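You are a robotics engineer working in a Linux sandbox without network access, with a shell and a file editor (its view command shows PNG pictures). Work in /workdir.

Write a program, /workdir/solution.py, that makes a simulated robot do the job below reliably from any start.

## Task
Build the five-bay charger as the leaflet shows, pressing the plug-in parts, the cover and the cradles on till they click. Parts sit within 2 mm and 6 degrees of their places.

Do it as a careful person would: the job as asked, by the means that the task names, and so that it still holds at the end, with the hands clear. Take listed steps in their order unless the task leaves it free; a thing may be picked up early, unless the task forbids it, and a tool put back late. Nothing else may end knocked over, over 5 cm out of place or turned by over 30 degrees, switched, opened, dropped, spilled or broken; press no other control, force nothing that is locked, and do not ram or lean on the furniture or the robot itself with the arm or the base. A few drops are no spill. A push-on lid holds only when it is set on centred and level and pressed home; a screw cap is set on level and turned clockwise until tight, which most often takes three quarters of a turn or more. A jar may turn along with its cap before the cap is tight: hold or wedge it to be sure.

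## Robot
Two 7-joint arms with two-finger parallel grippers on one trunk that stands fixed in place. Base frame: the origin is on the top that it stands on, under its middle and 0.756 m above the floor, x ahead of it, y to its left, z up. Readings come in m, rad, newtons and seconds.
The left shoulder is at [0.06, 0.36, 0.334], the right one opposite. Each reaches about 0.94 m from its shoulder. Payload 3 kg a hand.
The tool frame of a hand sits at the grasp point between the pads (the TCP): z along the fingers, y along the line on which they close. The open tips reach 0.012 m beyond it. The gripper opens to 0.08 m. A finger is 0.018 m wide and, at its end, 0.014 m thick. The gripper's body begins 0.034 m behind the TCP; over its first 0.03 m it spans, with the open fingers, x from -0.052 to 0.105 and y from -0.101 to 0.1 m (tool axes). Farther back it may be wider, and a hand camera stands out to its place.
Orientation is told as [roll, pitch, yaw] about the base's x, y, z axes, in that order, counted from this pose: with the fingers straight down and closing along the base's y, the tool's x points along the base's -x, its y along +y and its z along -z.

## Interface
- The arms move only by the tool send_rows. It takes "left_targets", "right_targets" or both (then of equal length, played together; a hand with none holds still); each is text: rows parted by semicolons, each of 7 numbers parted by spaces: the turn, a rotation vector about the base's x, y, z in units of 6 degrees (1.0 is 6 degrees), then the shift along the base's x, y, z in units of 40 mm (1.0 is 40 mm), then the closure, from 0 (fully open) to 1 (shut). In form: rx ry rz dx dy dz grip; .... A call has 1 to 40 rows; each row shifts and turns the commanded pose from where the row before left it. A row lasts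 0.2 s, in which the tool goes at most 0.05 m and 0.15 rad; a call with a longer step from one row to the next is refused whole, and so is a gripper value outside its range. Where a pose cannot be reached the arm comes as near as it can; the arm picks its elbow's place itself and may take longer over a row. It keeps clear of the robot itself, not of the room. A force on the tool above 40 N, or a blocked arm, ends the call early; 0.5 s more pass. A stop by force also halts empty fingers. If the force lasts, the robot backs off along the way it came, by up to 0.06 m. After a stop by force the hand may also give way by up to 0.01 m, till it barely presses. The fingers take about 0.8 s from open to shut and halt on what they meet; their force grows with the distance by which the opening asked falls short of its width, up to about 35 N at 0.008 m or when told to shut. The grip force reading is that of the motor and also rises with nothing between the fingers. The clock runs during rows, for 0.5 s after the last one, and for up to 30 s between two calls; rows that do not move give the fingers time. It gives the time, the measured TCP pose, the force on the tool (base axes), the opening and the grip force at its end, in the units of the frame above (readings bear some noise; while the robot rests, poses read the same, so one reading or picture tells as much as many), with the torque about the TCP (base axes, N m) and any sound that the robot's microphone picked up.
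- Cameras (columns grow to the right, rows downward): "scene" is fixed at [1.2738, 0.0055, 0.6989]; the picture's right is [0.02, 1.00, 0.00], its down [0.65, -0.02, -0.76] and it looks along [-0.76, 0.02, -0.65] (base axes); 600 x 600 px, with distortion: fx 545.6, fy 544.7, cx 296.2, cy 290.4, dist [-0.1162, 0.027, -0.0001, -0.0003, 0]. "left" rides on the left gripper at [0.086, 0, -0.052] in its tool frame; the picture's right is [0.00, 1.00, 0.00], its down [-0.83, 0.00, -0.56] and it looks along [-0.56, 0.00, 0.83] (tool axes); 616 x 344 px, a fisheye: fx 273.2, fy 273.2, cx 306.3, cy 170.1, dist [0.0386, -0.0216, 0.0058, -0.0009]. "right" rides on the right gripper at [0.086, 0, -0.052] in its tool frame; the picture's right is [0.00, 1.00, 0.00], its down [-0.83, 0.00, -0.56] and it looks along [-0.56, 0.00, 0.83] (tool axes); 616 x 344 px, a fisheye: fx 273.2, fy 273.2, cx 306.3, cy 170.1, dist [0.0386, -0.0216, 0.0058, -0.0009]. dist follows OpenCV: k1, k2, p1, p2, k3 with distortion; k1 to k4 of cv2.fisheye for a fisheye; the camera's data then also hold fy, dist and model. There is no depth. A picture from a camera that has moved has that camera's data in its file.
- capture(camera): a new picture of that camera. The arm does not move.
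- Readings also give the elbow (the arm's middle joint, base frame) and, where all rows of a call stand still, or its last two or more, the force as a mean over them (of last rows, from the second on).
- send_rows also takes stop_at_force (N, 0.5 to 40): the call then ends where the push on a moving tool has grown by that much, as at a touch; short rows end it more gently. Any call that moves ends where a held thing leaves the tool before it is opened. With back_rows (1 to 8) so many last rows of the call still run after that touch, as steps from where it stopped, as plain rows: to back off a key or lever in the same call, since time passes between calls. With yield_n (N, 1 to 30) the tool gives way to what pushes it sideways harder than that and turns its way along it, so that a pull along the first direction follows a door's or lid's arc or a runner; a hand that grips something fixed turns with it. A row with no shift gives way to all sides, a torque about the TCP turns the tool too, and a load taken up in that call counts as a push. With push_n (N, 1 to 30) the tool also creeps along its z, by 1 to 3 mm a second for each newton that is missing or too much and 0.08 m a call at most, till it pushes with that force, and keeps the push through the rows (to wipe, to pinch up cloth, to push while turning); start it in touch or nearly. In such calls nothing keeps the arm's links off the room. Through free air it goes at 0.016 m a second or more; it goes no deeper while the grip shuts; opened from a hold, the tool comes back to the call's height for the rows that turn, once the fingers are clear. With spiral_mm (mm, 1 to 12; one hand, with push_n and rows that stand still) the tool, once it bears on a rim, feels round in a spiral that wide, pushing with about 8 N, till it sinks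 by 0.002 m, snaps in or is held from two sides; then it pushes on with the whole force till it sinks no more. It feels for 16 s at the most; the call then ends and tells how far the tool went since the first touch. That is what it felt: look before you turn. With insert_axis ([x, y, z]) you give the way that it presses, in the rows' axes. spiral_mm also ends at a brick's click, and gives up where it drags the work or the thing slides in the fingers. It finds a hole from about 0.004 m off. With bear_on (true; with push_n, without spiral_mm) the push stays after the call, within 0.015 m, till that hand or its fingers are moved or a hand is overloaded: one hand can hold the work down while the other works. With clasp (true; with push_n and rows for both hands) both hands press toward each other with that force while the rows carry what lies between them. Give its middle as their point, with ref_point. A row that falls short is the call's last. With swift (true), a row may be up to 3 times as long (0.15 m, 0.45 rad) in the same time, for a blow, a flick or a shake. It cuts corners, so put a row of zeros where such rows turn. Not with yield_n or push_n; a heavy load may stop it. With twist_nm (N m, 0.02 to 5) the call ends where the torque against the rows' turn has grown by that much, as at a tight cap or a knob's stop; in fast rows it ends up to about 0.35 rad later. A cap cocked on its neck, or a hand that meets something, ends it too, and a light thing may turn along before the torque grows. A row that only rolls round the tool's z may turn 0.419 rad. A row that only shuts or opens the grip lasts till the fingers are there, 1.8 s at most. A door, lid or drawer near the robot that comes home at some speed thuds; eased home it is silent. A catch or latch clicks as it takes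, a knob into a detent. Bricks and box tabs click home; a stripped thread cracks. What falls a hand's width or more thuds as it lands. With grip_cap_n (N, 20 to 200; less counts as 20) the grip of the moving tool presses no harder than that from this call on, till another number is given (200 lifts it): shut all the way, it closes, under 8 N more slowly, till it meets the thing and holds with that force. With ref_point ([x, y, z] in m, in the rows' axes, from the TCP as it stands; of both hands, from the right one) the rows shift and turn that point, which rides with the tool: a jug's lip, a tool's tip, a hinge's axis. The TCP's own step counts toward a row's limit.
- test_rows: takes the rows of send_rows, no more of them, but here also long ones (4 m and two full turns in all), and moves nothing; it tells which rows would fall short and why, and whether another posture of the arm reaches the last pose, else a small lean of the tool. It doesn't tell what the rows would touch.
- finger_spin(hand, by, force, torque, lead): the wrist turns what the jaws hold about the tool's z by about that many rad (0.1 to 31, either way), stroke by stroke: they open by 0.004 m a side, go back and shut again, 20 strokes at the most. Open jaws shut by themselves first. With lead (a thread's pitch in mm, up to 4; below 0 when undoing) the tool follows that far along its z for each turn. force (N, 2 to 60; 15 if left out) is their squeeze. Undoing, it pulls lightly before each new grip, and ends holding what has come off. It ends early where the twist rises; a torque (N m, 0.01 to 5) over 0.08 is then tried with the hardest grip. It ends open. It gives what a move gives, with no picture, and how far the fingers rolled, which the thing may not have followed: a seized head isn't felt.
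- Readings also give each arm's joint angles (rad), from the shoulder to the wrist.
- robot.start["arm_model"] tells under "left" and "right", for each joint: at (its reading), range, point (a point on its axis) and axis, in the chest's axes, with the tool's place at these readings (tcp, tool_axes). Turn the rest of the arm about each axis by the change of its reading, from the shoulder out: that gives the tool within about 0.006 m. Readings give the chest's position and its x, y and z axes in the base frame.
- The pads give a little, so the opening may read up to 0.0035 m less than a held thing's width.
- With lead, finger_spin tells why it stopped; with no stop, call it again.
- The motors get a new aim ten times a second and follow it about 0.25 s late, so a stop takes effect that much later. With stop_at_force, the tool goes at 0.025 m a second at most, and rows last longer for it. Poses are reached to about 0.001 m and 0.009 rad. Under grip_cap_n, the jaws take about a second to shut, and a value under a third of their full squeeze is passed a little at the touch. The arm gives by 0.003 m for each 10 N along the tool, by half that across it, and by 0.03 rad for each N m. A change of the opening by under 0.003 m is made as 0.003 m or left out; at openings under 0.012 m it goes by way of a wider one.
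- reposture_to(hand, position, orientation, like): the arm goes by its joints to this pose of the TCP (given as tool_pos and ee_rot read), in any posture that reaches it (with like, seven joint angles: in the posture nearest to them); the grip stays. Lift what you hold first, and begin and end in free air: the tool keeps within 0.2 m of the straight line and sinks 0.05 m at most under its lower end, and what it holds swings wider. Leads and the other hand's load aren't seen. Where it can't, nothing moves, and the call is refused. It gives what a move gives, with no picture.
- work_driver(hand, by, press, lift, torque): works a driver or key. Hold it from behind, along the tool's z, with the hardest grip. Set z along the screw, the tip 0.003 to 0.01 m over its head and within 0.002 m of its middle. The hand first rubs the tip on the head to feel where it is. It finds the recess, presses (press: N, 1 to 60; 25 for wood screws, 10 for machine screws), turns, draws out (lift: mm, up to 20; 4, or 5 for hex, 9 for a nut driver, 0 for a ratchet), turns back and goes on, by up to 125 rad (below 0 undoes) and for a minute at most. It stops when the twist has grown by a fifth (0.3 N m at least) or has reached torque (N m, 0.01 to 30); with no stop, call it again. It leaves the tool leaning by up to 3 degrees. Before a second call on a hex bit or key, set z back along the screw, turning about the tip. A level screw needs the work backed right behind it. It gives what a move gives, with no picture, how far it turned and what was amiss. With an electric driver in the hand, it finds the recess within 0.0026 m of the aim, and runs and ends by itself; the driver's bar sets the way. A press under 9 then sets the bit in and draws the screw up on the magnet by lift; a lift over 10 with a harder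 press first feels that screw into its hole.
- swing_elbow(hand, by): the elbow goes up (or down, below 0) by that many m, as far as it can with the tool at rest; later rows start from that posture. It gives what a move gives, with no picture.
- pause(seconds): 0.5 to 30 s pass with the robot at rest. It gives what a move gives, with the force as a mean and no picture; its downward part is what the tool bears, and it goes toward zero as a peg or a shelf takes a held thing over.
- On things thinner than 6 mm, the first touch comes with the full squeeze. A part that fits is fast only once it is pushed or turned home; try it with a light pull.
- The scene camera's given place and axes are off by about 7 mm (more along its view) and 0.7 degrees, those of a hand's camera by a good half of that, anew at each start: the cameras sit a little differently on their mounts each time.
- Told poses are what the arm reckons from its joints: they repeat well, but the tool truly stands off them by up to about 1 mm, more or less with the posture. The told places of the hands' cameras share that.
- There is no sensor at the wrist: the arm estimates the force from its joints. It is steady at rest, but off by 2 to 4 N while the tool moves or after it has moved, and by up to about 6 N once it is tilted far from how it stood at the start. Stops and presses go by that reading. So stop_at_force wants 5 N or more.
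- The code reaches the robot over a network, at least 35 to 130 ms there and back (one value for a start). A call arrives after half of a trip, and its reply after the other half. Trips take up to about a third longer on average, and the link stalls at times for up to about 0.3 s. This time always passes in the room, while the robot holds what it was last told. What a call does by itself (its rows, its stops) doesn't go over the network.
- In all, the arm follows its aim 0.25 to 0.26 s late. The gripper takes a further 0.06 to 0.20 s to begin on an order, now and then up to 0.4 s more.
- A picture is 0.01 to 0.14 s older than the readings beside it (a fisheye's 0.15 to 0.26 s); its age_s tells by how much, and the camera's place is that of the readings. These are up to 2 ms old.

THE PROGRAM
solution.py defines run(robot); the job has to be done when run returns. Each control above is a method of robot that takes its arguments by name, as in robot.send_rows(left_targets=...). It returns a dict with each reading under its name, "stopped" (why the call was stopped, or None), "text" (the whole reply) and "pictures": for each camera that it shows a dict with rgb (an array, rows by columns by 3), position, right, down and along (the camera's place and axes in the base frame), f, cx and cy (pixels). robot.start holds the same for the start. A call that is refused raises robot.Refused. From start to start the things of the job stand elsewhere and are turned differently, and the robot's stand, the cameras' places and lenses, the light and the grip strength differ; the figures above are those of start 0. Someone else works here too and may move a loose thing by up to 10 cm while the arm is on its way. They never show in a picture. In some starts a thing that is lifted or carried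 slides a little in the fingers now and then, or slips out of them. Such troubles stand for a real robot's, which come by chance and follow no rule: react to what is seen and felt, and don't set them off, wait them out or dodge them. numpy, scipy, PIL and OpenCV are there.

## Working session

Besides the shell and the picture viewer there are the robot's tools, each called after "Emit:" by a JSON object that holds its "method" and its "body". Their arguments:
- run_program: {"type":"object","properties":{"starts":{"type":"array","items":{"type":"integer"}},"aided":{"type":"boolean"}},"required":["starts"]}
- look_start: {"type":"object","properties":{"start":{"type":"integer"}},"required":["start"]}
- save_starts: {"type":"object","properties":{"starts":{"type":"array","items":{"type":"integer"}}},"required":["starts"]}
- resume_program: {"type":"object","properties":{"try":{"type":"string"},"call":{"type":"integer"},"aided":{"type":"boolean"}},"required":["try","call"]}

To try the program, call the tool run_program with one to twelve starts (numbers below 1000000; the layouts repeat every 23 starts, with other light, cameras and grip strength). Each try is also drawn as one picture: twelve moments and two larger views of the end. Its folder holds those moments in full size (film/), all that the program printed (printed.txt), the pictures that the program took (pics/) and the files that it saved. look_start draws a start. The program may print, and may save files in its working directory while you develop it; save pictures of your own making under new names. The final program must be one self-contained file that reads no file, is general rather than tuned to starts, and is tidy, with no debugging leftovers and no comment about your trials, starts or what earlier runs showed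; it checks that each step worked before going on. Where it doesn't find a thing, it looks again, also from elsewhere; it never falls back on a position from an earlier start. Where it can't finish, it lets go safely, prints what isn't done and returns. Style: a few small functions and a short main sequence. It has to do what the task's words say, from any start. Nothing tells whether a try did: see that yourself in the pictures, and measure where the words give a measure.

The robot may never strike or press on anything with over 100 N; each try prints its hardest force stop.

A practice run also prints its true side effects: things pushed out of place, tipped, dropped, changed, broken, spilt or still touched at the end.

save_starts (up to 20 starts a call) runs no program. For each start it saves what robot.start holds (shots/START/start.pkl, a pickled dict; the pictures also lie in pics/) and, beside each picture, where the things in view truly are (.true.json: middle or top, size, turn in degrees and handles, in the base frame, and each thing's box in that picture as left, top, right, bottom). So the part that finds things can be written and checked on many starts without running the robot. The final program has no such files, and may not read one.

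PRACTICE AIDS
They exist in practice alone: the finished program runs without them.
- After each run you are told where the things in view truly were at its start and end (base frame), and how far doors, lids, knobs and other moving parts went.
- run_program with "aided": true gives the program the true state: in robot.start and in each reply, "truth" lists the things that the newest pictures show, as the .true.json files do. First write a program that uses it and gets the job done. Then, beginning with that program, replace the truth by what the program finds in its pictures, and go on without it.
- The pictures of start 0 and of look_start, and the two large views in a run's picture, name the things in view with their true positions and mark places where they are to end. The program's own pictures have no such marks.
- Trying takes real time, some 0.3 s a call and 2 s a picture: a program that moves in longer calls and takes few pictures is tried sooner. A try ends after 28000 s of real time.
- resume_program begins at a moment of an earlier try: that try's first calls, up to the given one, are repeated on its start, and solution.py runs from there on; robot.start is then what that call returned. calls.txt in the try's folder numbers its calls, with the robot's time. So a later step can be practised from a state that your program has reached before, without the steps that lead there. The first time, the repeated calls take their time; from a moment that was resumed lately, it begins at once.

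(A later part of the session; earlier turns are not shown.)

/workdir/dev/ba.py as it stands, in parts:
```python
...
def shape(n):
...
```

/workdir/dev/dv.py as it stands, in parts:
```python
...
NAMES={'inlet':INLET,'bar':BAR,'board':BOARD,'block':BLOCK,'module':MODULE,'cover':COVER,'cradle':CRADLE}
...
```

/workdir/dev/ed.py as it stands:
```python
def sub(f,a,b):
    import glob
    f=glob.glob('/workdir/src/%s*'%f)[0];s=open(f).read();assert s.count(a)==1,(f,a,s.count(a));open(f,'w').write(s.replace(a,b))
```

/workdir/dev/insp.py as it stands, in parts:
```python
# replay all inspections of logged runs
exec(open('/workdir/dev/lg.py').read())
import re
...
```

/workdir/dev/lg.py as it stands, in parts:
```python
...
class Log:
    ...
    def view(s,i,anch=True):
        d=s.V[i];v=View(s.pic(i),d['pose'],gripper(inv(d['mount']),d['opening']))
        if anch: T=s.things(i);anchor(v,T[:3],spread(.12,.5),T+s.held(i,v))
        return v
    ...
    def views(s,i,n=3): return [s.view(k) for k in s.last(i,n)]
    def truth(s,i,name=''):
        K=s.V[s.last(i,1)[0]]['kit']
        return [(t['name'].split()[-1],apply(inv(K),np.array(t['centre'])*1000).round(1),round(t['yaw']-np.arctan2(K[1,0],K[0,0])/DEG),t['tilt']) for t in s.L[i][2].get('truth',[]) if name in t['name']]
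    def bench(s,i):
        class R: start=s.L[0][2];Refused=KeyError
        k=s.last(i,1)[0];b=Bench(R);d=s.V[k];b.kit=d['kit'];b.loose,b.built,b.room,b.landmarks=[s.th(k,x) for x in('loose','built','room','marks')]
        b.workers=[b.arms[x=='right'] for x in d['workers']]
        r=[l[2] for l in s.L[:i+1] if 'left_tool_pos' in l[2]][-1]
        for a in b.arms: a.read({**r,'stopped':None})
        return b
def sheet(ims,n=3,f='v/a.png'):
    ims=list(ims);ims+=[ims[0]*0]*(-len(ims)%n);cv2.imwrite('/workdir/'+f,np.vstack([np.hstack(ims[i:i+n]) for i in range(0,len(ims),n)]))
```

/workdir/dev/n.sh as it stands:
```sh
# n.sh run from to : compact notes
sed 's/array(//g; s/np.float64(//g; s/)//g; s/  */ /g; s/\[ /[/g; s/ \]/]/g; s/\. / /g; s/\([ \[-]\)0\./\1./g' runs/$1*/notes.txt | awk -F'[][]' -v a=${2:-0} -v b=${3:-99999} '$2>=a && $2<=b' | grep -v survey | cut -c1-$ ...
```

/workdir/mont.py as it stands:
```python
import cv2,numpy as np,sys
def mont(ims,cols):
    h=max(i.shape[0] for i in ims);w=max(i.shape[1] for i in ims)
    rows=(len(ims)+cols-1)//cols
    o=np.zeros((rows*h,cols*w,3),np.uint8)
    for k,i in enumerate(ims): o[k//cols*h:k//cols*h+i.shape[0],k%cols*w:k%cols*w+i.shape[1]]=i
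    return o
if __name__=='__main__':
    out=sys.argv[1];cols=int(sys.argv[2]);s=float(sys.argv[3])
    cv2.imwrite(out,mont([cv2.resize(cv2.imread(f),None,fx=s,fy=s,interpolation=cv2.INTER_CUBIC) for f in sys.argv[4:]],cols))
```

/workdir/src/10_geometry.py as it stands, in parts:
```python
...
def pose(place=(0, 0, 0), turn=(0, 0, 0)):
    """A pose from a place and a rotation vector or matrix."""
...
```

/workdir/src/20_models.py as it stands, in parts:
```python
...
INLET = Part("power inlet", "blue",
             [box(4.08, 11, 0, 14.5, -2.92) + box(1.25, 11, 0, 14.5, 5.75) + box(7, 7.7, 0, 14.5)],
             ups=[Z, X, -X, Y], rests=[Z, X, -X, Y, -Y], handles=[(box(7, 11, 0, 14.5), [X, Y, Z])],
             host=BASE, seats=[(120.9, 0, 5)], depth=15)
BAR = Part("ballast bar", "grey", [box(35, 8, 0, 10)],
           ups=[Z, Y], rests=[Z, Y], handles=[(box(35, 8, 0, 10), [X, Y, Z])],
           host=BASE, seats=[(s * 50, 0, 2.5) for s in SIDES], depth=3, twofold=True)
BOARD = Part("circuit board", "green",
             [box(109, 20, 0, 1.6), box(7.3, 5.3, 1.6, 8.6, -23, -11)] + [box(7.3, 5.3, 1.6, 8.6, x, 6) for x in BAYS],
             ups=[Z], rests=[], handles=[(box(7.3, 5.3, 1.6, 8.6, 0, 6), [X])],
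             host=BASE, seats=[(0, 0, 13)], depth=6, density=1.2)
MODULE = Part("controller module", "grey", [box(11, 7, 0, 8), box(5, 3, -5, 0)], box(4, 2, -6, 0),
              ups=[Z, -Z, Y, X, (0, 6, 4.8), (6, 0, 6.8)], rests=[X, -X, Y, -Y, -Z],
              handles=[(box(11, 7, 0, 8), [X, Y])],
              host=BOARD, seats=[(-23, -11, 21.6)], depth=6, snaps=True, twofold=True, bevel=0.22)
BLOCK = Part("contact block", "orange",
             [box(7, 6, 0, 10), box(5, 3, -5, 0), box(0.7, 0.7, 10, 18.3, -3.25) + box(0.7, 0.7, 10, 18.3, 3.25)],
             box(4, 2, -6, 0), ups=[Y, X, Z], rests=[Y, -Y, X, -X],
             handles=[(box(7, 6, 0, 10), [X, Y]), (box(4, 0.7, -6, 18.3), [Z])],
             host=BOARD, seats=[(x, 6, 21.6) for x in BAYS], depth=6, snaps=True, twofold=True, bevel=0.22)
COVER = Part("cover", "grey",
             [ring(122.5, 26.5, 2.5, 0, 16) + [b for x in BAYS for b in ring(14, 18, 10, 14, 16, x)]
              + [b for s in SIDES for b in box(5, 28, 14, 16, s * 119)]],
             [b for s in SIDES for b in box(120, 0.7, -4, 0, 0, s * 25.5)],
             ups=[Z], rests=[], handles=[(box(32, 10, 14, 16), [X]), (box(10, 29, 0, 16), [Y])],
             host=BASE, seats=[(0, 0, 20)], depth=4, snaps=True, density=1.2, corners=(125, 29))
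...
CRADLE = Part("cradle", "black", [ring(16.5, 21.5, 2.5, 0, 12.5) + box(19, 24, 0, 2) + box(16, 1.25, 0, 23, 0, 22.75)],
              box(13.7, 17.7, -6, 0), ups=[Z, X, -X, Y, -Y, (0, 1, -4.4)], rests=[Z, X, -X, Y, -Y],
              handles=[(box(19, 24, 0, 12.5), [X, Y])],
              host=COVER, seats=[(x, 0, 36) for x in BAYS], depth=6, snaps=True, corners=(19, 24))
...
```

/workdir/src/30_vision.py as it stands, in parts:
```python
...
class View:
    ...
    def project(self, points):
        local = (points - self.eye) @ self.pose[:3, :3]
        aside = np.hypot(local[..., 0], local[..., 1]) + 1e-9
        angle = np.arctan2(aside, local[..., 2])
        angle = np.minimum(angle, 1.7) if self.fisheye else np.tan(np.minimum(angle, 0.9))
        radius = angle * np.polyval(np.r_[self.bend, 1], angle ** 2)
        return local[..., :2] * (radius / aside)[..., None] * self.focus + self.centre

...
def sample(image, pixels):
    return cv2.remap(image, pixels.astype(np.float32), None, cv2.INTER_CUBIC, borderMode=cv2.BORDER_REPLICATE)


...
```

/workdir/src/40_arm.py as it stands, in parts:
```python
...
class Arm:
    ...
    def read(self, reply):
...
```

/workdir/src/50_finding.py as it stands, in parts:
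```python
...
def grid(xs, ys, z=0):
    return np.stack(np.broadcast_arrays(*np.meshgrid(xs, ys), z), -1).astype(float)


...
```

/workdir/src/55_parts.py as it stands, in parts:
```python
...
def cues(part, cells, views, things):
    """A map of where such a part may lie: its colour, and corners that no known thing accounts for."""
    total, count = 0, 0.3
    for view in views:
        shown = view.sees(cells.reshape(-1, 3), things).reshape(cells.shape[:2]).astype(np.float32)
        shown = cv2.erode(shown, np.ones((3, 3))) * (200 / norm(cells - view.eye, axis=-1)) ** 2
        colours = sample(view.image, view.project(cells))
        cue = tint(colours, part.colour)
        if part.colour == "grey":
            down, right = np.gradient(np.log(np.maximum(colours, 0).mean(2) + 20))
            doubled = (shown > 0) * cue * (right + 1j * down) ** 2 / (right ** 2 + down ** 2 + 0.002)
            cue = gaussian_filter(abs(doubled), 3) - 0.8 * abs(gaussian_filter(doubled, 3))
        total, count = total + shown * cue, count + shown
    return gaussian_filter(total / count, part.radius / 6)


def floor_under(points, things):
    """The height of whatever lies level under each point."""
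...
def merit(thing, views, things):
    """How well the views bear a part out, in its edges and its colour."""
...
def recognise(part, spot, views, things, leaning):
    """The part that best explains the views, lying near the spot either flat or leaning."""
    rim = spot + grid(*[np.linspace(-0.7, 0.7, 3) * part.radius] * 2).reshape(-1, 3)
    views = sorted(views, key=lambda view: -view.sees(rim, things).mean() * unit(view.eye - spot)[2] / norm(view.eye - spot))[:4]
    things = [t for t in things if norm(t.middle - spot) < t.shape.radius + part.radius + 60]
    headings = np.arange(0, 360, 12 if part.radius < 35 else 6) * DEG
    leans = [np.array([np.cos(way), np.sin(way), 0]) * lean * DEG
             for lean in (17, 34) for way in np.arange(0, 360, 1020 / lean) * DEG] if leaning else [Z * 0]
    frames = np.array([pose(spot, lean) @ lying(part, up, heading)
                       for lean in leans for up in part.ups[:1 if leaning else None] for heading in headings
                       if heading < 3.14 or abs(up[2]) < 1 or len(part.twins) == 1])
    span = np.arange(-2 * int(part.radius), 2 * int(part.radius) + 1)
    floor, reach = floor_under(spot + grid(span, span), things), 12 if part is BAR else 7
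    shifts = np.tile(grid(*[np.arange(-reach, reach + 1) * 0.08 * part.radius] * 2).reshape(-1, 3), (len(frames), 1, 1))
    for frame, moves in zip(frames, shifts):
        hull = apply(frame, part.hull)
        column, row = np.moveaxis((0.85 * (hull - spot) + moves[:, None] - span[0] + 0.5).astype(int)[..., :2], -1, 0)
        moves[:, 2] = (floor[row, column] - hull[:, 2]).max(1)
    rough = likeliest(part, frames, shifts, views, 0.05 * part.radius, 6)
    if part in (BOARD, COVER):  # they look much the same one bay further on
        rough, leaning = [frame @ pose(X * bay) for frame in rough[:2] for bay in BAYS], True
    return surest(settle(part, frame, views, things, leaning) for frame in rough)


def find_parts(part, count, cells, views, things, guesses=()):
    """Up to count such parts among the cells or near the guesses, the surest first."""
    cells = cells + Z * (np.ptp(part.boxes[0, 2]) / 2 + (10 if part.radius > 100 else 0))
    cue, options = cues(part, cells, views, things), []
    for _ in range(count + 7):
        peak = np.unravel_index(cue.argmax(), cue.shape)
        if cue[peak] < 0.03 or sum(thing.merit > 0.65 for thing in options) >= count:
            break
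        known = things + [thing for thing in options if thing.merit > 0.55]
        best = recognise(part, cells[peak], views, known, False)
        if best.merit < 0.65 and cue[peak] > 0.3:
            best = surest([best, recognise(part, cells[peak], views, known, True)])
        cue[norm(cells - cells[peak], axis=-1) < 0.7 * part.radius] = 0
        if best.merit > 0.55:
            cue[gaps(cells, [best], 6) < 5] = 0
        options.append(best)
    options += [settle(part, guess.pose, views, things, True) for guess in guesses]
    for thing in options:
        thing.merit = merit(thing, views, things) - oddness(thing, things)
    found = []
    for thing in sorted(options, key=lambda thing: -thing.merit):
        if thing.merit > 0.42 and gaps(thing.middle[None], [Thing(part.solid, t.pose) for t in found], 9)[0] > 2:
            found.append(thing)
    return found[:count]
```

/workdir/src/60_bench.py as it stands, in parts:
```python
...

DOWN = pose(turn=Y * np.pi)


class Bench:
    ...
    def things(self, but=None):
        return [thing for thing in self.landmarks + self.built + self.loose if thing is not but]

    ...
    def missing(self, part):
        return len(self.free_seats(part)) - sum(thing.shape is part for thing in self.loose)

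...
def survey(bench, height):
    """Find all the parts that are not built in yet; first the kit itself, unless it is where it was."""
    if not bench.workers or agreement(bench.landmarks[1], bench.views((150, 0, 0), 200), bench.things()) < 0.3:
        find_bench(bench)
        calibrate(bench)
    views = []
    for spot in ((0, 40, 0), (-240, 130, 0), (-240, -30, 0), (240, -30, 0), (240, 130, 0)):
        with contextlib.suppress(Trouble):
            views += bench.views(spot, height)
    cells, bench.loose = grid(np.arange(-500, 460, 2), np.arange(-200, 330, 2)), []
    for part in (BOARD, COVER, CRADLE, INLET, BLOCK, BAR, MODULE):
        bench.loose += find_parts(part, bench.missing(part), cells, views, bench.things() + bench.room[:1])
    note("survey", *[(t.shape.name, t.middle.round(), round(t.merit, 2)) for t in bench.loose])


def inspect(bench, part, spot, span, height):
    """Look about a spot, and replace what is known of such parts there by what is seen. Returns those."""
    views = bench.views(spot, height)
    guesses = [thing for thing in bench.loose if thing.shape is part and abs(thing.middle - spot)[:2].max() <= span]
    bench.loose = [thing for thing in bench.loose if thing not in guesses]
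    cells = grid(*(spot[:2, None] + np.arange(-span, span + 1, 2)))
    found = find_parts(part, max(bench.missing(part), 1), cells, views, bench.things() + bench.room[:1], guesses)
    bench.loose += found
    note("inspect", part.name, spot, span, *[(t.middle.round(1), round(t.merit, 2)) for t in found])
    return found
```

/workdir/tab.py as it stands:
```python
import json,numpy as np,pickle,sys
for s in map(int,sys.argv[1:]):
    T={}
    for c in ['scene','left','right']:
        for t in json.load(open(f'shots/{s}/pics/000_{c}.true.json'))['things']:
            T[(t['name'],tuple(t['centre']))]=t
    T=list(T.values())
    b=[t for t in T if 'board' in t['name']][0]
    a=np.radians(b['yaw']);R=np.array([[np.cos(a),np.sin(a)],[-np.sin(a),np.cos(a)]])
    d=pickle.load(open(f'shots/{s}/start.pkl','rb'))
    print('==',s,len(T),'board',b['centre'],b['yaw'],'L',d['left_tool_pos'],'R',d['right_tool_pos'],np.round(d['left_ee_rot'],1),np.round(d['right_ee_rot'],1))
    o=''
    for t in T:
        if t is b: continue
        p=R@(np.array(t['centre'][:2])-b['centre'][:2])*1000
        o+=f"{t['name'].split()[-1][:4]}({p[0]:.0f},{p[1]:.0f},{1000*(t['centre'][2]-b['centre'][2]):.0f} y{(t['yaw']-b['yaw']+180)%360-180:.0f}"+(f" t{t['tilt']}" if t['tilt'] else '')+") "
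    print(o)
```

```bash
cd /workdir && cat > /tmp/e.py <<'EOF'
exec(open('/workdir/dev/ed.py').read())
sub('55','''    total, count = 0, 0.3
''','''    total, count, height = 0, 0.3, np.ptp(part.boxes[0, 2]) / 2 + 10 * (part.radius > 100) - 1
''')
sub('55','colours = sample(view.image, view.project(cells))','colours = sample(view.image, view.project(cells + Z * height))')
sub('55','rim = spot + grid(*[np.linspace(-0.7, 0.7, 3) * part.radius] * 2).reshape(-1, 3)','rim = spot + grid(*[np.linspace(-0.7, 0.7, 3) * part.radius] * 2, 5).reshape(-1, 3)')
sub('55','''def find_parts(part, count, cells, views, things, guesses=()):
    """Up to count such parts among the cells or near the guesses, the surest first."""
    cells = cells + Z * (np.ptp(part.boxes[0, 2]) / 2 + (10 if part.radius > 100 else 0))
''','''def find_parts(part, count, area, views, things, least, guesses=()):
    """Up to count such parts in the area or near the guesses, the surest first, down to the least merit."""
    cells = grid(*(np.arange(low, high + 1, 2) for low, high in area))
    cells[..., 2] = floor_under(cells, [thing for thing in things if thing.shape.colour != part.colour]) + 1
''')
sub('55','if thing.merit > 0.42 and','if thing.merit > least and')
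sub('60','''    cells, bench.loose = grid(np.arange(-500, 460, 2), np.arange(-200, 330, 2)), []
''','''    bench.loose = []
''')
sub('60','find_parts(part, bench.missing(part), cells, views, bench.things() + bench.room[:1])','find_parts(part, bench.missing(part), AREA, views, bench.things() + bench.room[:1], 0.33)')
sub('60','''    cells = grid(*(spot[:2, None] + np.arange(-span, span + 1, 2)))
    found = find_parts(part, max(bench.missing(part), 1), cells, views, bench.things() + bench.room[:1], guesses)
''','''    area = np.clip(spot[:2, None] + (-span, span), AREA[:, :1], AREA[:, 1:])
    found = find_parts(part, max(bench.missing(part), 1), area, views, bench.things() + bench.room[:1], 0.4, guesses)
''')
sub('60','''DOWN = pose(turn=Y * np.pi)
''','''DOWN = pose(turn=Y * np.pi)
AREA = np.array([(-470, 440), (-170, 325)])  # the tray and the table round it
''')
EOF
python3 /tmp/e.py; cat dev/p2.sh; for n in $(seq 0 22); do python3 tab.py $n; done | head -40
```

```text
# p2.sh script args... : split args over two processes
export OMP_NUM_THREADS=1 OPENBLAS_NUM_THREADS=1; s=$1; shift; A=(); B=(); n=0; for x in "$@"; do if ((n++%2)); then B+=($x); else A+=($x); fi; done
python3 $s ${A[@]} > /tmp/o1 2>&1 & python3 $s ${B[@]} > /tmp/o2 2>&1; wait; cat /tmp/o1 /tmp/o2 | sed 's/  */ /g'
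== 0 16 board [0.537, 0.138, 0.016] 37.0 L [0.5053, 0.2404, 0.2407] R [0.5234, -0.2102, 0.3188] [0. 0. 0.] [0. 0. 0.]
inle(-343,58,-5 y118) bar(-234,64,-8 y-38) bar(236,82,-8 y-112) bloc(260,-145,-7 y-178 t90) bloc(274,-189,-16 y-128 t90) bloc(85,-178,-16 y112 t90) bloc(154,-80,-7 y29 t90) bloc(198,-203,-16 y64 t90) modu(129,-181,-15 y1) cove(0,84,1 y0) crad(-160,-106,2 y-11) crad(-249,-114,2 y0) crad(-316,-177,-3 y-90 t34) crad(-315,-47,2 y-13) crad(-214,-24,2 y29) 
== 1 16 board [0.587, 0.172, 0.014] 33.0 L [0.5114, 0.4357, 0.2898] R [0.5232, -0.0921, 0.3134] [0. 0. 0.] [ 0.  0. -0.]
inle(-134,-27,-5 y27) bar(-228,54,-7 y113) bar(221,105,-7 y74) bloc(182,-180,-15 y47 t90) bloc(230,-160,-6 y24 t90) bloc(313,50,-6 y-79 t90) bloc(155,11,-6 y52 t90) bloc(260,-72,-6 y-145 t90) modu(324,-12,-5 y18) cove(-12,83,2 y0) crad(-143,-163,3 y-101) crad(-248,-117,3 y0) crad(-358,-178,-3 y67 t23) crad(-180,-39,3 y0) crad(-333,54,3 y-32) 
== 2 16 board [0.511, 0.169, 0.019] 51.0 L [0.531, 0.3491, 0.2803] R [0.6594, -0.1113, 0.2507] [0. 0. 0.] [0. 0. 0.]
inle(-294,9,-5 y-155) bar(-213,94,-7 y98) bar(248,68,-7 y61) bloc(258,-186,-15 y27 t90) bloc(178,-142,-6 y153 t90) bloc(311,-60,-5 y-149 t79) bloc(171,-228,-15 y-157 t90) bloc(230,-147,-6 y-10 t90) modu(336,-15,-5 y-123) cove(-27,94,2 y-176) crad(-137,-156,3 y-89) crad(-248,-117,3 y0) crad(-304,-181,-1 y18 t20) crad(-281,84,3 y-93) crad(-215,-32,3 y171) 
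== 3 16 board [0.483, -0.034, 0.012] 15.0 L [0.5455, 0.1258, 0.255] R [0.5133, -0.2914, 0.3246] [0. 0. 0.] [ 0. -0.  0.]
inle(-260,-13,-5 y98) bar(-189,43,-7 y123) bar(188,58,-7 y-87) bloc(227,8,-6 y51 t90) bloc(149,-183,-14 y172 t90) bloc(287,30,-6 y-126 t90) bloc(198,-160,-6 y31 t90) bloc(246,-200,-15 y-61 t90) modu(272,-21,-5 y-34) cove(1,84,1 y0) crad(-187,-152,2 y101) crad(-313,17,2 y166) crad(-317,-157,2 y-63) crad(-162,-31,2 y175) crad(-108,-181,-2 y55 t18) 
== 4 16 board [0.56, 0.217, 0.02] 52.0 L [0.5278, 0.3877, 0.3399] R [0.6809, -0.102, 0.3019] [0. 0. 0.] [0. 0. 0.]
inle(-298,91,-5 y161) bar(-229,81,-7 y147) bar(225,21,-7 y-125) bloc(191,-211,-15 y-66 t90) bloc(200,-175,-10 y158 t50) bloc(362,9,-14 y-103 t90) bloc(176,10,-6 y-17 t90) bloc(204,-45,-6 y-4 t90) modu(287,-132,-5 y123) cove(-0,83,1 y0) crad(-22,-158,2 y81) crad(-197,-146,2 y80) crad(-310,-56,2 y-160) crad(-164,-25,2 y72) crad(-334,-146,2 y-102) 
== 5 16 board [0.55, 0.161, 0.014] 38.0 L [0.4901, 0.2845, 0.2661] R [0.6588, -0.1685, 0.2891] [ 0. -0.  0.] [0. 0. 0.]
inle(-270,2,-5 y-126) bar(-233,107,-7 y-61) bar(228,84,-7 y-177) bloc(255,-94,-6 y32 t90) bloc(258,-139,-6 y68 t90) bloc(41,-42,-6 y-179 t90) bloc(162,-155,-6 y-56 t90) bloc(258,-14,-6 y-169 t90) modu(384,-61,-14 y-9 t180) cove(-0,84,2 y0) crad(-105,-164,2 y-49) crad(-316,-115,2 y73) crad(-318,-182,-3 y-90 t27) crad(-205,-39,2 y0) crad(-357,47,1 y123 t26) 
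== 6 16 board [0.531, 0.126, 0.012] 41.0 L [0.5083, 0.3503, 0.3352] R [0.6222, -0.0935, 0.2572] [0. 0. 0.] [0. 0. 0.]
inle(-267,93,-5 y-52) bar(-186,79,-8 y-134) bar(170,97,-8 y44) bloc(154,-200,-16 y-32 t90) bloc(243,-141,-7 y-27 t90) bloc(347,-50,-7 y-10 t90) bloc(264,-81,-7 y-20 t90) bloc(194,-162,-7 y-18 t90) modu(366,-19,-15 y-97 t90) cove(0,84,1 y0) crad(-101,-165,2 y-124) crad(-267,15,2 y-68) crad(-313,-176,-1 y-52 t22) crad(-341,61,2 y22) crad(-182,-6,2 y-76) 
== 7 16 board [0.605, 0.159, 0.011] 36.0 L [0.5586, 0.3731, 0.2761] R [0.6041, -0.2003, 0.3423] [0. 0. 0.] [0. 0. 0.]
inle(-199,-27,-5 y-17) bar(-192,73,-7 y-14) bar(199,66,-7 y38) bloc(256,-168,-6 y4 t90) bloc(145,-8,-6 y-112 t90) bloc(312,-81,-6 y-28 t90) bloc(146,-94,-6 y171 t90) bloc(241,-84,-6 y-55 t90) modu(289,-2,-5 y92) cove(0,84,2 y0) crad(-182,-141,3 y-67) crad(-358,-160,-1 y168 t20) crad(-278,-47,3 y53) crad(-90,-185,-2 y76 t25) crad(-287,97,3 y30) 
== 8 16 board [0.559, 0.232, 0.019] 55.0 L [0.4579, 0.3803, 0.3382] R [0.6342, -0.1166, 0.2659] [0. 0. 0.] [0. 0. 0.]
inle(-257,123,-5 y-48) bar(-165,46,-7 y75) bar(176,36,-7 y54) bloc(265,-107,-6 y-174 t90) bloc(177,-26,-6 y16 t90) bloc(258,76,-6 y96 t90) bloc(224,-167,-6 y-63 t90) bloc(192,-81,-6 y43 t90) modu(101,-187,-10 y-104 t90) cove(1,85,1 y0) crad(-65,-163,2 y158) crad(-330,55,2 y65) crad(-282,-135,2 y98) crad(-180,-37,2 y0) crad(-289,-18,2 y108) 
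== 9 16 board [0.572, 0.206, 0.018] 36.0 L [0.4597, 0.4107, 0.3316] R [0.6084, -0.0773, 0.3251] [0. 0. 0.] [0. 0. 0.]
inle(-150,1,-5 y10) bar(-198,36,-8 y-5) bar(249,50,-8 y-141) bloc(212,-55,-7 y-95 t90) bloc(231,-176,-16 y-114 t90) bloc(337,-65,-7 y-22 t90) bloc(146,-192,-16 y173 t90) bloc(259,-178,-15 y139 t90) modu(82,-158,-6 y-47) cove(-1,84,1 y0) crad(-147,-181,-2 y-4 t22) crad(-287,15,2 y162) crad(-345,-186,-2 y20 t15) crad(-306,91,2 y-7) crad(-312,-60,2 y173) 
== 10 16 board [0.53, 0.247, 0.02] 40.0 L [0.4601, 0.42, 0.3082] R [0.6453, -0.0996, 0.3442] [0. 0. 0.] [0. 0. 0.]
inle(-100,-178,-14 y104) bar(-216,103,-7 y15) bar(173,47,-7 y-88) bloc(268,-133,-6 y-79 t90) bloc(239,-146,-6 y-69 t90) bloc(316,-55,-6 y178 t90) bloc(141,-196,-15 y-5 t90) bloc(233,-89,-6 y74 t90) modu(273,96,-5 y123) cove(1,84,2 y0) crad(-180,-115,2 y0) crad(-256,-154,2 y163) crad(-322,41,2 y-54) crad(-160,-23,2 y-124) crad(-247,-37,2 y0) 
== 11 16 board [0.557, 0.226, 0.015] 49.0 L [0.4895, 0.4735, 0.2681] R [0.5708, 0.0107, 0.3173] [ 0.  0. -0.] [0. 0. 0.]
inle(-260,57,-5 y179) bar(-217,104,-7 y20) bar(236,57,-7 y-95) bloc(153,-182,-15 y56 t90) bloc(162,-80,-6 y150 t90) bloc(328,-77,-6 y143 t90) bloc(215,-150,-6 y-62 t90) bloc(139,-21,-6 y20 t90) modu(297,93,-5 y137) cove(-0,84,1 y0) crad(-188,-150,2 y-179) crad(-172,-33,2 y-149) crad(-333,-44,2 y172) crad(-311,28,2 y150) crad(-249,-37,2 y0) 
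== 12 16 board [0.568, 0.186, 0.017] 45.0 L [0.4752, 0.3175, 0.3437] R [0.5505, -0.1213, 0.3473] [0. 0. 0.] [0. 0. 0.]
inle(-332,-115,-5 y-84) bar(-222,75,-7 y96) bar(226,80,-7 y59) bloc(144,-95,-6 y87 t90) bloc(216,-122,-6 y134 t90) bloc(133,-25,-6 y-124 t90) bloc(178,-195,-15 y-130 t90) bloc(226,-11,-6 y-140 t90) modu(322,-155,-5 y90) cove(1,83,2 y0) crad(-169,-180,-2 y-101 t24) crad(-209,-35,3 y-179) crad(-286,78,3 y-84) crad(-315,-31,3 y-159) crad(-325,-173,1 y-152 t26) 
== 13 16 board [0.509, 0.116, 0.014] 31.0 L [0.6085, 0.3051, 0.3352] R [0.5728, -0.1663, 0.2655] [ 0.  0. -0.] [0. 0. 0.]
inle(-311,91,-5 y-37) bar(-230,33,-7 y-4) bar(230,75,-7 y55) bloc(186,-193,-15 y-145 t90) bloc(198,-21,-6 y133 t90) bloc(53,-179,-14 y177 t77) bloc(227,-202,-15 y53 t90) bloc(264,-202,-15 y113 t90) modu(294,49,-5 y67) cove(11,87,2 y-9) crad(-180,-116,3 y0) crad(-277,-142,3 y-139) crad(-174,-183,-3 y-89 t24) crad(-198,-35,3 y-34) crad(-253,109,3 y45) 
== 14 16 board [0.553, 0.177, 0.018] 34.0 L [0.5238, 0.356, 0.3222] R [0.6079, -0.1385, 0.2995] [0. 0. 0.] [0. 0. 0.]
inle(-89,-180,-10 y-158 t31) bar(-188,61,-7 y175) bar(231,33,-7 y4) bloc(268,-69,-6 y42 t90) bloc(225,-92,-6 y146 t90) bloc(254,98,-6 y55 t90) bloc(259,-199,-15 y-12 t90) bloc(163,-181,-14 y-179 t90) modu(344,-161,-5 y-118) cove(0,84,2 y0) crad(-186,-79,2 y120) crad(-330,-17,2 y-135) crad(-326,-178,0 y-145 t21) crad(-311,74,2 y3) crad(-240,-158,2 y131) 
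== 15 16 board [0.558, 0.174, 0.012] 32.0 L [0.5306, 0.4174, 0.3073] R [0.6527, -0.1479, 0.3168] [0. 0. 0.] [0. 0. 0.]
inle(-267,105,-5 y93) bar(-196,32,-8 y142) bar(230,34,-8 y4) bloc(171,-66,-7 y131 t90) bloc(203,-195,-16 y-13 t90) bloc(308,-181,-15 y-177 t90) bloc(193,-143,-7 y-39 t90) bloc(246,-130,-7 y-86 t90) modu(304,93,-6 y173) cove(30,79,1 y-177) crad(-176,-163,2 y-177) crad(-239,-157,2 y86) crad(-353,-171,-2 y130 t21) crad(-337,53,2 y91) crad(40,-155,2 y90) 
== 16 16 board [0.518, 0.206, 0.02] 48.0 L [0.5105, 0.4737, 0.3358] R [0.5501, -0.0878, 0.2708] [-0.  0.  0.] [0. 0. 0.]
inle(-232,-135,-5 y-90) bar(-184,71,-8 y-51) bar(249,115,-8 y-160) bloc(154,0,-7 y-180 t90) bloc(189,-183,-15 y-176 t90) bloc(133,-31,-7 y2 t90) bloc(271,-122,-7 y-89 t90) bloc(142,-146,-7 y-29 t90) modu(309,-2,-6 y-22) cove(0,84,1 y0) crad(-116,-181,-1 y35 t18) crad(-364,22,-2 y-48 t17) crad(-314,-175,0 y140 t26) crad(-220,-28,2 y-151) crad(-277,86,2 y147) 
== 17 16 board [0.492, -0.037, 0.012] 14.0 L [0.5481, 0.1141, 0.2808] R [0.477, -0.276, 0.2389] [0. 0. 0.] [0. 0. 0.]
inle(-230,-167,-5 y15) bar(-174,69,-7 y-160) bar(227,105,-7 y-100) bloc(144,-154,-6 y-153 t90) bloc(249,9,-6 y41 t90) bloc(379,-14,-15 y-27 t90) bloc(188,-23,-6 y-180 t90) bloc(150,-47,-6 y-44 t90) modu(338,54,-5 y116) cove(-1,85,1 y0) crad(-180,-116,2 y0) crad(-245,-88,2 y-125) crad(-316,-116,2 y0) crad(75,-176,0 y128 t23) crad(-321,40,2 y-128) 
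== 18 16 board [0.59, 0.194, 0.02] 45.0 L [0.5523, 0.3819, 0.278] R [0.6569, -0.0865, 0.3529] [ 0.  0. -0.] [ 0.  0. -0.]
inle(-318,-144,-5 y-169) bar(-177,74,-7 y-122) bar(228,58,-7 y16) bloc(211,-165,-6 y-127 t90) bloc(192,-129,-6 y-157 t90) bloc(335,-69,-6 y-38 t90) bloc(240,-88,-6 y-176 t90) bloc(174,-79,-6 y16 t90) modu(283,109,-5 y13) cove(0,83,1 y0) crad(-180,-115,2 y0) crad(-163,-51,2 y-3) crad(-255,-185,-3 y-78 t25) crad(-52,-184,-3 y-88 t23) crad(-298,26,2 y-26) 
== 19 16 board [0.54, 0.215, 0.014] 53.0 L [0.4731, 0.476, 0.2813] R [0.4854, -0.0026, 0.2986] [0. 0. 0.] [0. 0. 0.]
inle(-297,2,-5 y-173) bar(-198,39,-7 y-180) bar(177,51,-7 y-112) bloc(155,-82,-6 y37 t90) bloc(204,-22,-6 y163 t90) bloc(292,-160,-6 y73 t90) bloc(235,-154,-6 y-12 t90) bloc(238,-6,-6 y94 t90) modu(327,-59,-5 y111) cove(-0,84,1 y0) crad(-167,-180,-2 y-88 t34) crad(-220,-97,2 y23) crad(-216,-25,2 y4) crad(-306,-51,2 y1) crad(-261,120,2 y58) Exception ignored on flushing sys.stdout:
BrokenPipeError: [Errno 32] Broken pipe
Exception ignored on flushing sys.stdout:
BrokenPipeError: [Errno 32] Broken pipe
Exception ignored on flushing sys.stdout:
BrokenPipeError: [Errno 32] Broken pipe
```

```bash
cd /workdir && time bash dev/p2.sh dev/insp.py 015_start5 015_start7 015_start2 015_start14
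```

```text
== 015_start5 SURVEY 61 [] bo.73 co.65 cr.67 cr.67 cr.60 cr.49 cr.42 in.78 bl.60 bl.59 bl.58 bl.57 bl.57 ba.76 ba.69 mo.50!![[-4.6 0.5 0.5] dy-2 dt-180 t180] | in.74 ba.73 ba.62 bo.77 mo.58 mo.63 bl.67 bl.67 bl.64 bl.70 bl.66 bl.66 bl.76 bl.65 bl.68 bl.63 bl.68 co.59 cr.59 SURVEY 645 [] cr.65 cr.61 cr.59 cr.54 cr.38 | cr.56 691cr.43!![[-164.5 41.2 -26.2] dy0 dt90 t0] SURVEY 727 [] cr.62 cr.60 cr.52 cr.39 | cr.79 769crNONE SURVEY 805 [] cr.59 cr.50 cr.38 | cr.66 847crNONE SURVEY 883 [] cr.52 cr.41 | cr.52 923crNONE 929crNONE SURVEY 965 [] cr.39 | 971crNONE 977crNONE SURVEY 1013 [] cr.40 | 1019crNONE 1025crNONE 366s
== 015_start2 SURVEY 61 [] bo.69 co.70 cr.79 cr.74 cr.70 cr.69 cr.56 in.83 bl.60 bl.57 bl.57 bl.57 bl.49!![[-0.5 0.5 2.3] dy0 dt11 t79] ba.71 ba.69 mo.67 | in.73 ba.75 ba.79 bo.72 bo.77 bo.71 mo.65 bl.58 bl.73 bl.72 bl.72 bl.75 bl.73 bl.72 bl.73 bl.55 co.64 cr.60 cr.75 cr.62 cr.60 cr.58 88s
== 015_start7 SURVEY 61 ['cradle'] bo.81 co.64 cr.84 cr.78 cr.73 cr.55 in.84 bl.72 bl.70 bl.67 bl.66 bl.65 ba.84 ba.80 mo.58!![[-0.4 -0. 0.2] dy-1 dt7 t0] | in.81 ba.75 ba.76 bo.82 mo.60 bl.75 bl.75 bl.80 bl.73 344blNONE 350bl.75,0.72!![[1.3 2. 0.9] dy0 dt0 t90],0.70 bl.70 bl.77 bl.76 bl.76 bl.71 bl.76 bl.71 bl.65 bl.78 co.61 cr.66 cr.50 cr.78 cr.73 cr.69 cr.67 104s
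== 015_start14 SURVEY 61 [] bo.80 co.67 cr.79 cr.76 cr.74 cr.68 cr.61 in.59 bl.68 bl.66 bl.63 bl.62 bl.60 ba.84 ba.82 mo.47!![[-346. 173.3 13. ] dy-61 dt90 t0] | in.75 ba.74 ba.87 bo.85 mo.59 bl.75 bl.77 bl.74 bl.71 bl.74 bl.71,0.68 bl.76 bl.75 bl.77 bl.66 bl.76 bl.79 bl.75 bl.76 co.63 cr.69 cr.78 cr.63 694crNONE SURVEY 730 [] cr.76 cr.71 cr.60 | cr.66 cr.73 cr.70 118s
real	7m34.284s
user	10m51.300s
sys	0m4.046s
```

```bash
cd /workdir && for r in 7 14 5; do grep -m1 '] survey' runs/015_start$r/notes.txt | sed 's/array//g; s/np.float64//g; s/  */ /g' ; done; cat dev/dv.py
```

```text
[61] survey ('circuit board', ([ 0., 93., 12.]), (0.82)) ('cover', ([ 0., 177., 14.]), (0.68)) ('cradle', ([-287., 189., 14.]), (0.84)) ('cradle', ([-277., 45., 14.]), (0.78)) ('cradle', ([-181., -48., 14.]), (0.68)) ('cradle', ([-358., -69., 11.]), (0.55)) ('power inlet', ([-200., 65., 7.]), (0.84)) ('contact block', ([145., 86., 6.]), (0.72)) ('contact block', ([146., -0., 6.]), (0.7)) ('contact block', ([241., 11., 6.]), (0.67)) ('contact block', ([257., -73., 6.]), (0.67)) ('contact block', ([313., 14., 6.]), (0.65)) ('ballast bar', ([198., 160., 5.]), (0.84)) ('ballast bar', ([-193., 165., 5.]), (0.8)) ('controller module', ([288., 92., 7.]), (0.58))
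[61] survey ('circuit board', ([ 0., 93., 12.]), (0.8)) ('cover', ([ 0., 177., 14.]), (0.68)) ('cradle', ([-330., 77., 14.]), (0.79)) ('cradle', ([-187., 14., 14.]), (0.76)) ('cradle', ([-311., 167., 14.]), (0.74)) ('cradle', ([-241., -63., 14.]), (0.67)) ('cradle', ([-327., -84., 11.]), (0.6)) ('power inlet', ([-90., -86., 3.]), (0.58)) ('contact block', ([268., 24., 6.]), (0.68)) ('contact block', ([224., -0., 6.]), (0.66)) ('contact block', ([ 259., -106., -3.]), (0.63)) ('contact block', ([254., 191., 6.]), (0.62)) ('contact block', ([164., -89., -2.]), (0.59)) ('ballast bar', ([230., 125., 5.]), (0.84)) ('ballast bar', ([-188., 155., 5.]), (0.82)) ('controller module', ([343., -68., 7.]), (0.56))
[61] survey ('circuit board', ([ 0., 93., 12.]), (0.73)) ('cover', ([ 0., 177., 14.]), (0.68)) ('cradle', ([-105., -71., 14.]), (0.67)) ('cradle', ([-316., -21., 14.]), (0.67)) ('cradle', ([-205., 54., 9.]), (0.54)) ('cradle', ([-356., 141., 12.]), (0.5)) ('power inlet', ([-269., 95., 7.]), (0.77)) ('contact block', ([258., -47., 6.]), (0.6)) ('contact block', ([255., -1., 6.]), (0.59)) ('contact block', ([162., -62., 6.]), (0.58)) ('contact block', ([259., 79., 6.]), (0.57)) ('contact block', ([41., 50., 6.]), (0.57)) ('ballast bar', ([228., 176., 5.]), (0.76)) ('ballast bar', ([-232., 201., 5.]), (0.67)) ('controller module', ([384., 30., -2.]), (0.55))
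import glob,pickle,sys,time
sys.path.insert(0,'/workdir')
for f in sorted(glob.glob('/workdir/src/*.py')): exec(compile(open(f).read(),f,'exec'))
from mont import mont
np.set_printoptions(suppress=True,linewidth=170,precision=2)
def draw(v,things,s=3,gam=.55,others=(),crop=None):
    im=cv2.resize((255*(v.picture['rgb']/255)**gam).astype(np.uint8)[...,::-1],None,fx=s,fy=s,interpolation=cv2.INTER_CUBIC)
    for th in things:
        k=v.edges(th,list(things)+list(others))
        for u in (v.project(apply(th.pose,th.shape.points[k]))+.5)*s-.5: cv2.circle(im,tuple(np.round(u*4).astype(int)),3,(0,0,255),-1,cv2.LINE_AA,2)
    if crop is not None:
        c=(v.project(crop[0])*s).astype(int);r=crop[1]
        im=cv2.copyMakeBorder(im,r,r,r,r,0);c=np.clip(c,0,np.array(im.shape[1::-1])-2*r);im=im[c[1]:c[1]+2*r,c[0]:c[0]+2*r]
    return im
def o6(a,b):
    e=offset(a,b);e[:3]/=DEG;return e
def tool_of(r,h): return pose(np.array(r[h+'_tool_pos'])*1000,Rotation.from_euler('xyz',r[h+'_ee_rot']).as_matrix()@np.diag([-1.,1,-1]))
def kit_truth(T):
    b=[t for t in T if 'board' in t['name']][0];return pose(np.array(b['centre'])*1000,Z*b['yaw']*DEG)@pose((0,-93,-12.3))
SETS={int(f.split('start')[1].split('/')[0]):f for f in glob.glob('/workdir/runs/00[89]_*/data.pkl')}
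NAMES={'inlet':INLET,'bar':BAR,'board':BOARD,'block':BLOCK,'module':MODULE,'cover':COVER,'cradle':CRADLE}
def face_offsets(groups,reach=2.5):
    """groups: list of lists of (view,thing,others) sharing one rigid pose; least squares for face plane shifts"""
    sh=groups[0][0][1].shape;keys={};idx=np.zeros((len(sh.points),2),int)
    for i,(p,f) in enumerate(zip(sh.points,sh.faces)):
        for k in (0,1):
            a=abs(f[k]).argmax();idx[i,k]=keys.setdefault(('xyz'[a],round(float(p[a]),2)),len(keys))
    n=len(keys);H=np.eye(n)*3;g=np.zeros(n)
    for G in groups:
        A=[];b=[];w=[]
        for v,th,ot in G:
            c=v.edges(th,ot)
            if not len(c): continue
            P,pull,miss,st=v.match(th,c,reach);r=np.zeros((len(c),n+6));r[:,n:]=np.c_[np.cross(P-G[0][1].pose[:3,3],pull),pull]
            for k in (0,1): r[np.arange(len(c)),idx[c,k]]+=((abs(unit(sh.faces[c,k]))@th.pose[:3,:3].T)*pull).sum(1)
            A.append(r);b.append(miss);w.append(st**2/(1+(miss/1.2)**2)**2)
        if not A: continue
        A=np.concatenate(A);b=np.concatenate(b);w=np.concatenate(w);h=A.T@(A*w[:,None]);e=A.T@(w*b);hi=inv(h[n:,n:]+spread(.5,2))
        H+=h[:n,:n]-h[:n,n:]@hi@h[n:,:n];g+=e[:n]-h[:n,n:]@hi@e[n:]
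    x=np.linalg.solve(H,g)
    print(sh.name,' '.join('%s%g>%.2f'%(*k,k[1]+x[i]) for k,i in sorted(keys.items()) if H[i,i]>40))
def note(*a): print(' ',*[np.round(x,2) if isinstance(x,(float,np.ndarray)) else x for x in a])
class Fake:
    Refused=KeyError
    def __init__(s,n): s.start=pickle.load(open(f'/workdir/shots/{n}/start.pkl','rb'))
def truth_of(n):
    import json
    return list({(t['name'],tuple(t['centre'])):t for c in ('scene','left','right') for t in json.load(open(f'/workdir/shots/{n}/pics/000_{c}.true.json'))['things']}.values())
def gripper(tool,o): return placed(tool,fingers(o,FINGER)+WRIST[:1])
```

```bash
cd /workdir && cat > dev/cu.py <<'EOF'
# cu.py run:i:part  show cue map and all options of a survey
exec(open('/workdir/dev/lg.py').read())
def note(*a): pass
ims=[]
for a in sys.argv[1:]:
    run,i,name=a.split(':');i=int(i);G=Log(run);part=NAMES[name]
    j=min(k for k in G.V if k>i);b=G.bench(j);views=G.views(i,15)
    order=(BOARD, COVER, CRADLE, INLET, BLOCK, BAR, MODULE)
    b.loose=[t for t in b.loose if order.index(t.shape)<order.index(part)]
    print(G.truth(i,name))
    _c=cues;_r=recognise
    def cues(*a):
        c=_c(*a);ims.append(cv2.resize(np.uint8(255*np.clip(c/c.max(),0,1)**.5)[::-1],None,fx=2,fy=2));print('max',c.max());CU[:]=[c.copy(),a[1]];return c
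    CU=[]
    def recognise(p,s,v,t,l):
        o=_r(p,s,v,t,l);print(s,'cue %.2f'%CU[0][(CU[1]==s).all(-1)][0],l,o.middle,'%.2f'%o.merit,o.pose[2,:3]);return o
    find_parts(part,b.missing(part),AREA,views,b.things()+b.room[:1],.33)
    cues=_c;recognise=_r
sheet(ims,1)
EOF
python3 dev/cu.py 015_start7:61:cradle 015_start14:61:module
```

```text
[('cradle', array([-182.2,  -48.6,   14.8]), -67, 0), ('cradle', array([-358.9,  -67.6,   10.8]), -192, 20), ('cradle', array([-278.2,   45.6,   14.8]), 53, 0), ('cradle', array([-90.6, -92.6,   9.8]), 76, 25), ('cradle', array([-287.7,  189.4,   14.8]), 30, 0)]
max 0.8545885873669723
[-180.  -48.    1.] cue 0.85 False [-181.31  -48.64   14.41] 0.75 [ 0. -0.  1.]
[-278.   46.    1.] cue 0.81 False [-277.08   45.05   14.41] 0.75 [ 0. -0.  1.]
[-286.  190.    1.] cue 0.68 False [-287.05  188.94   14.39] 0.84 [-0.  0.  1.]
[-296.   62.    1.] cue 0.64 False [-284.16   46.96   22.32] 0.36 [ 0. -0.  1.]
[-296.   62.    1.] cue 0.64 True [-276.3    46.47   17.94] 0.30 [0.38 0.09 0.92]
[-362.  -78.   -8.] cue 0.63 False [-359.27  -71.79    9.21] 0.35 [ 0.    0.22 -0.98]
[-362.  -78.   -8.] cue 0.63 True [-357.75  -68.86   10.87] 0.59 [-0.3  -0.16  0.94]
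[-300.   36.    1.] cue 0.58 False [-286.2    43.66   22.31] 0.31 [-0. -0.  1.]
[-300.   36.    1.] cue 0.58 True [-282.97   44.33   29.13] 0.23 [-0.3  -0.04  0.95]
[-200.  -34.    1.] cue 0.57 False [-178.36  -41.23   17.1 ] 0.42 [-0.    0.22 -0.97]
[-200.  -34.    1.] cue 0.57 True [-178.71  -36.13   27.97] 0.24 [-0.08 -0.42  0.9 ]
[-158.  -38.    1.] cue 0.56 False [-177.37  -45.83   31.9 ] 0.29 [ 0.  1. -0.]
[-158.  -38.    1.] cue 0.56 True [-180.57  -30.3    43.24] 0.26 [0.09 0.46 0.89]
[-280.   22.    1.] cue 0.56 False [-284.36   46.9    22.38] 0.40 [ 0. -0.  1.]
[-280.   22.    1.] cue 0.56 True [-284.07   45.82   21.59] 0.29 [-0.15  0.08  0.99]
[-254.   34.    1.] cue 0.56 False [-268.95   49.18   17.11] 0.30 [ 0.    0.21 -0.98]
[-254.   34.    1.] cue 0.56 True [-273.67   49.85   26.15] 0.37 [0.28 0.06 0.96]
[-204.  -60.    1.] cue 0.55 False [-189.06  -38.13   32.85] 0.36 [ 0. -0.  1.]
[-204.  -60.    1.] cue 0.55 True [-184.79  -45.04   28.92] 0.37 [-0.15  0.57  0.81]
[-350.  -56.   -8.] cue 0.54 False [-359.38  -71.71    9.21] 0.35 [ 0.    0.22 -0.98]
[-350.  -56.   -8.] cue 0.54 True [-357.83  -69.15   10.17] 0.55 [-0.32 -0.1   0.94]
[('module', array([343.5, -67.4,   6.4]), -118, 0)]
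max 0.34619915371750065
[ -8.  100.   10.4] cue 0.35 False [ -2.06 106.22  19.37] 0.50 [0. 1. 0.]
[ -8.  100.   10.4] cue 0.35 True [-16.59 100.49  21.34] 0.42 [0.17 0.12 0.98]
[-54.  100.   10.4] cue 0.33 False [-52.21 102.82  23.32] 0.51 [0. 0. 1.]
[-54.  100.   10.4] cue 0.33 True [-50.37 107.23  23.9 ] 0.44 [ 0.58 -0.2   0.79]
[-104.   106.    10.4] cue 0.32 False [-97.8  105.52  23.38] 0.47 [0. 1. 0.]
[-104.   106.    10.4] cue 0.32 True [-98.79 103.26  23.96] 0.40 [-0.02 -0.29  0.96]
[ 36.  100.   10.4] cue 0.31 False [ 36.66 105.09  23.36] 0.48 [ 0. -0.  1.]
[ 36.  100.   10.4] cue 0.31 True [ 40.75 104.79  16.58] 0.43 [-0.04  0.05  1.  ]
[-106.    82.    10.4] cue 0.29 False [-99.45  81.64  16.42] 0.45 [-0. -0.  1.]
[-30.   84.   17.4] cue 0.29 False [-37.46  82.44  22.37] 0.49 [0.66 0.   0.75]
[  0.  102.   17.4] cue 0.29 False [ -2.56 105.01  23.37] 0.49 [0. 0. 1.]
[-110.  108.    1.] cue 0.28 False [-102.38  100.72   19.37] 0.42 [0. 1. 0.]
```

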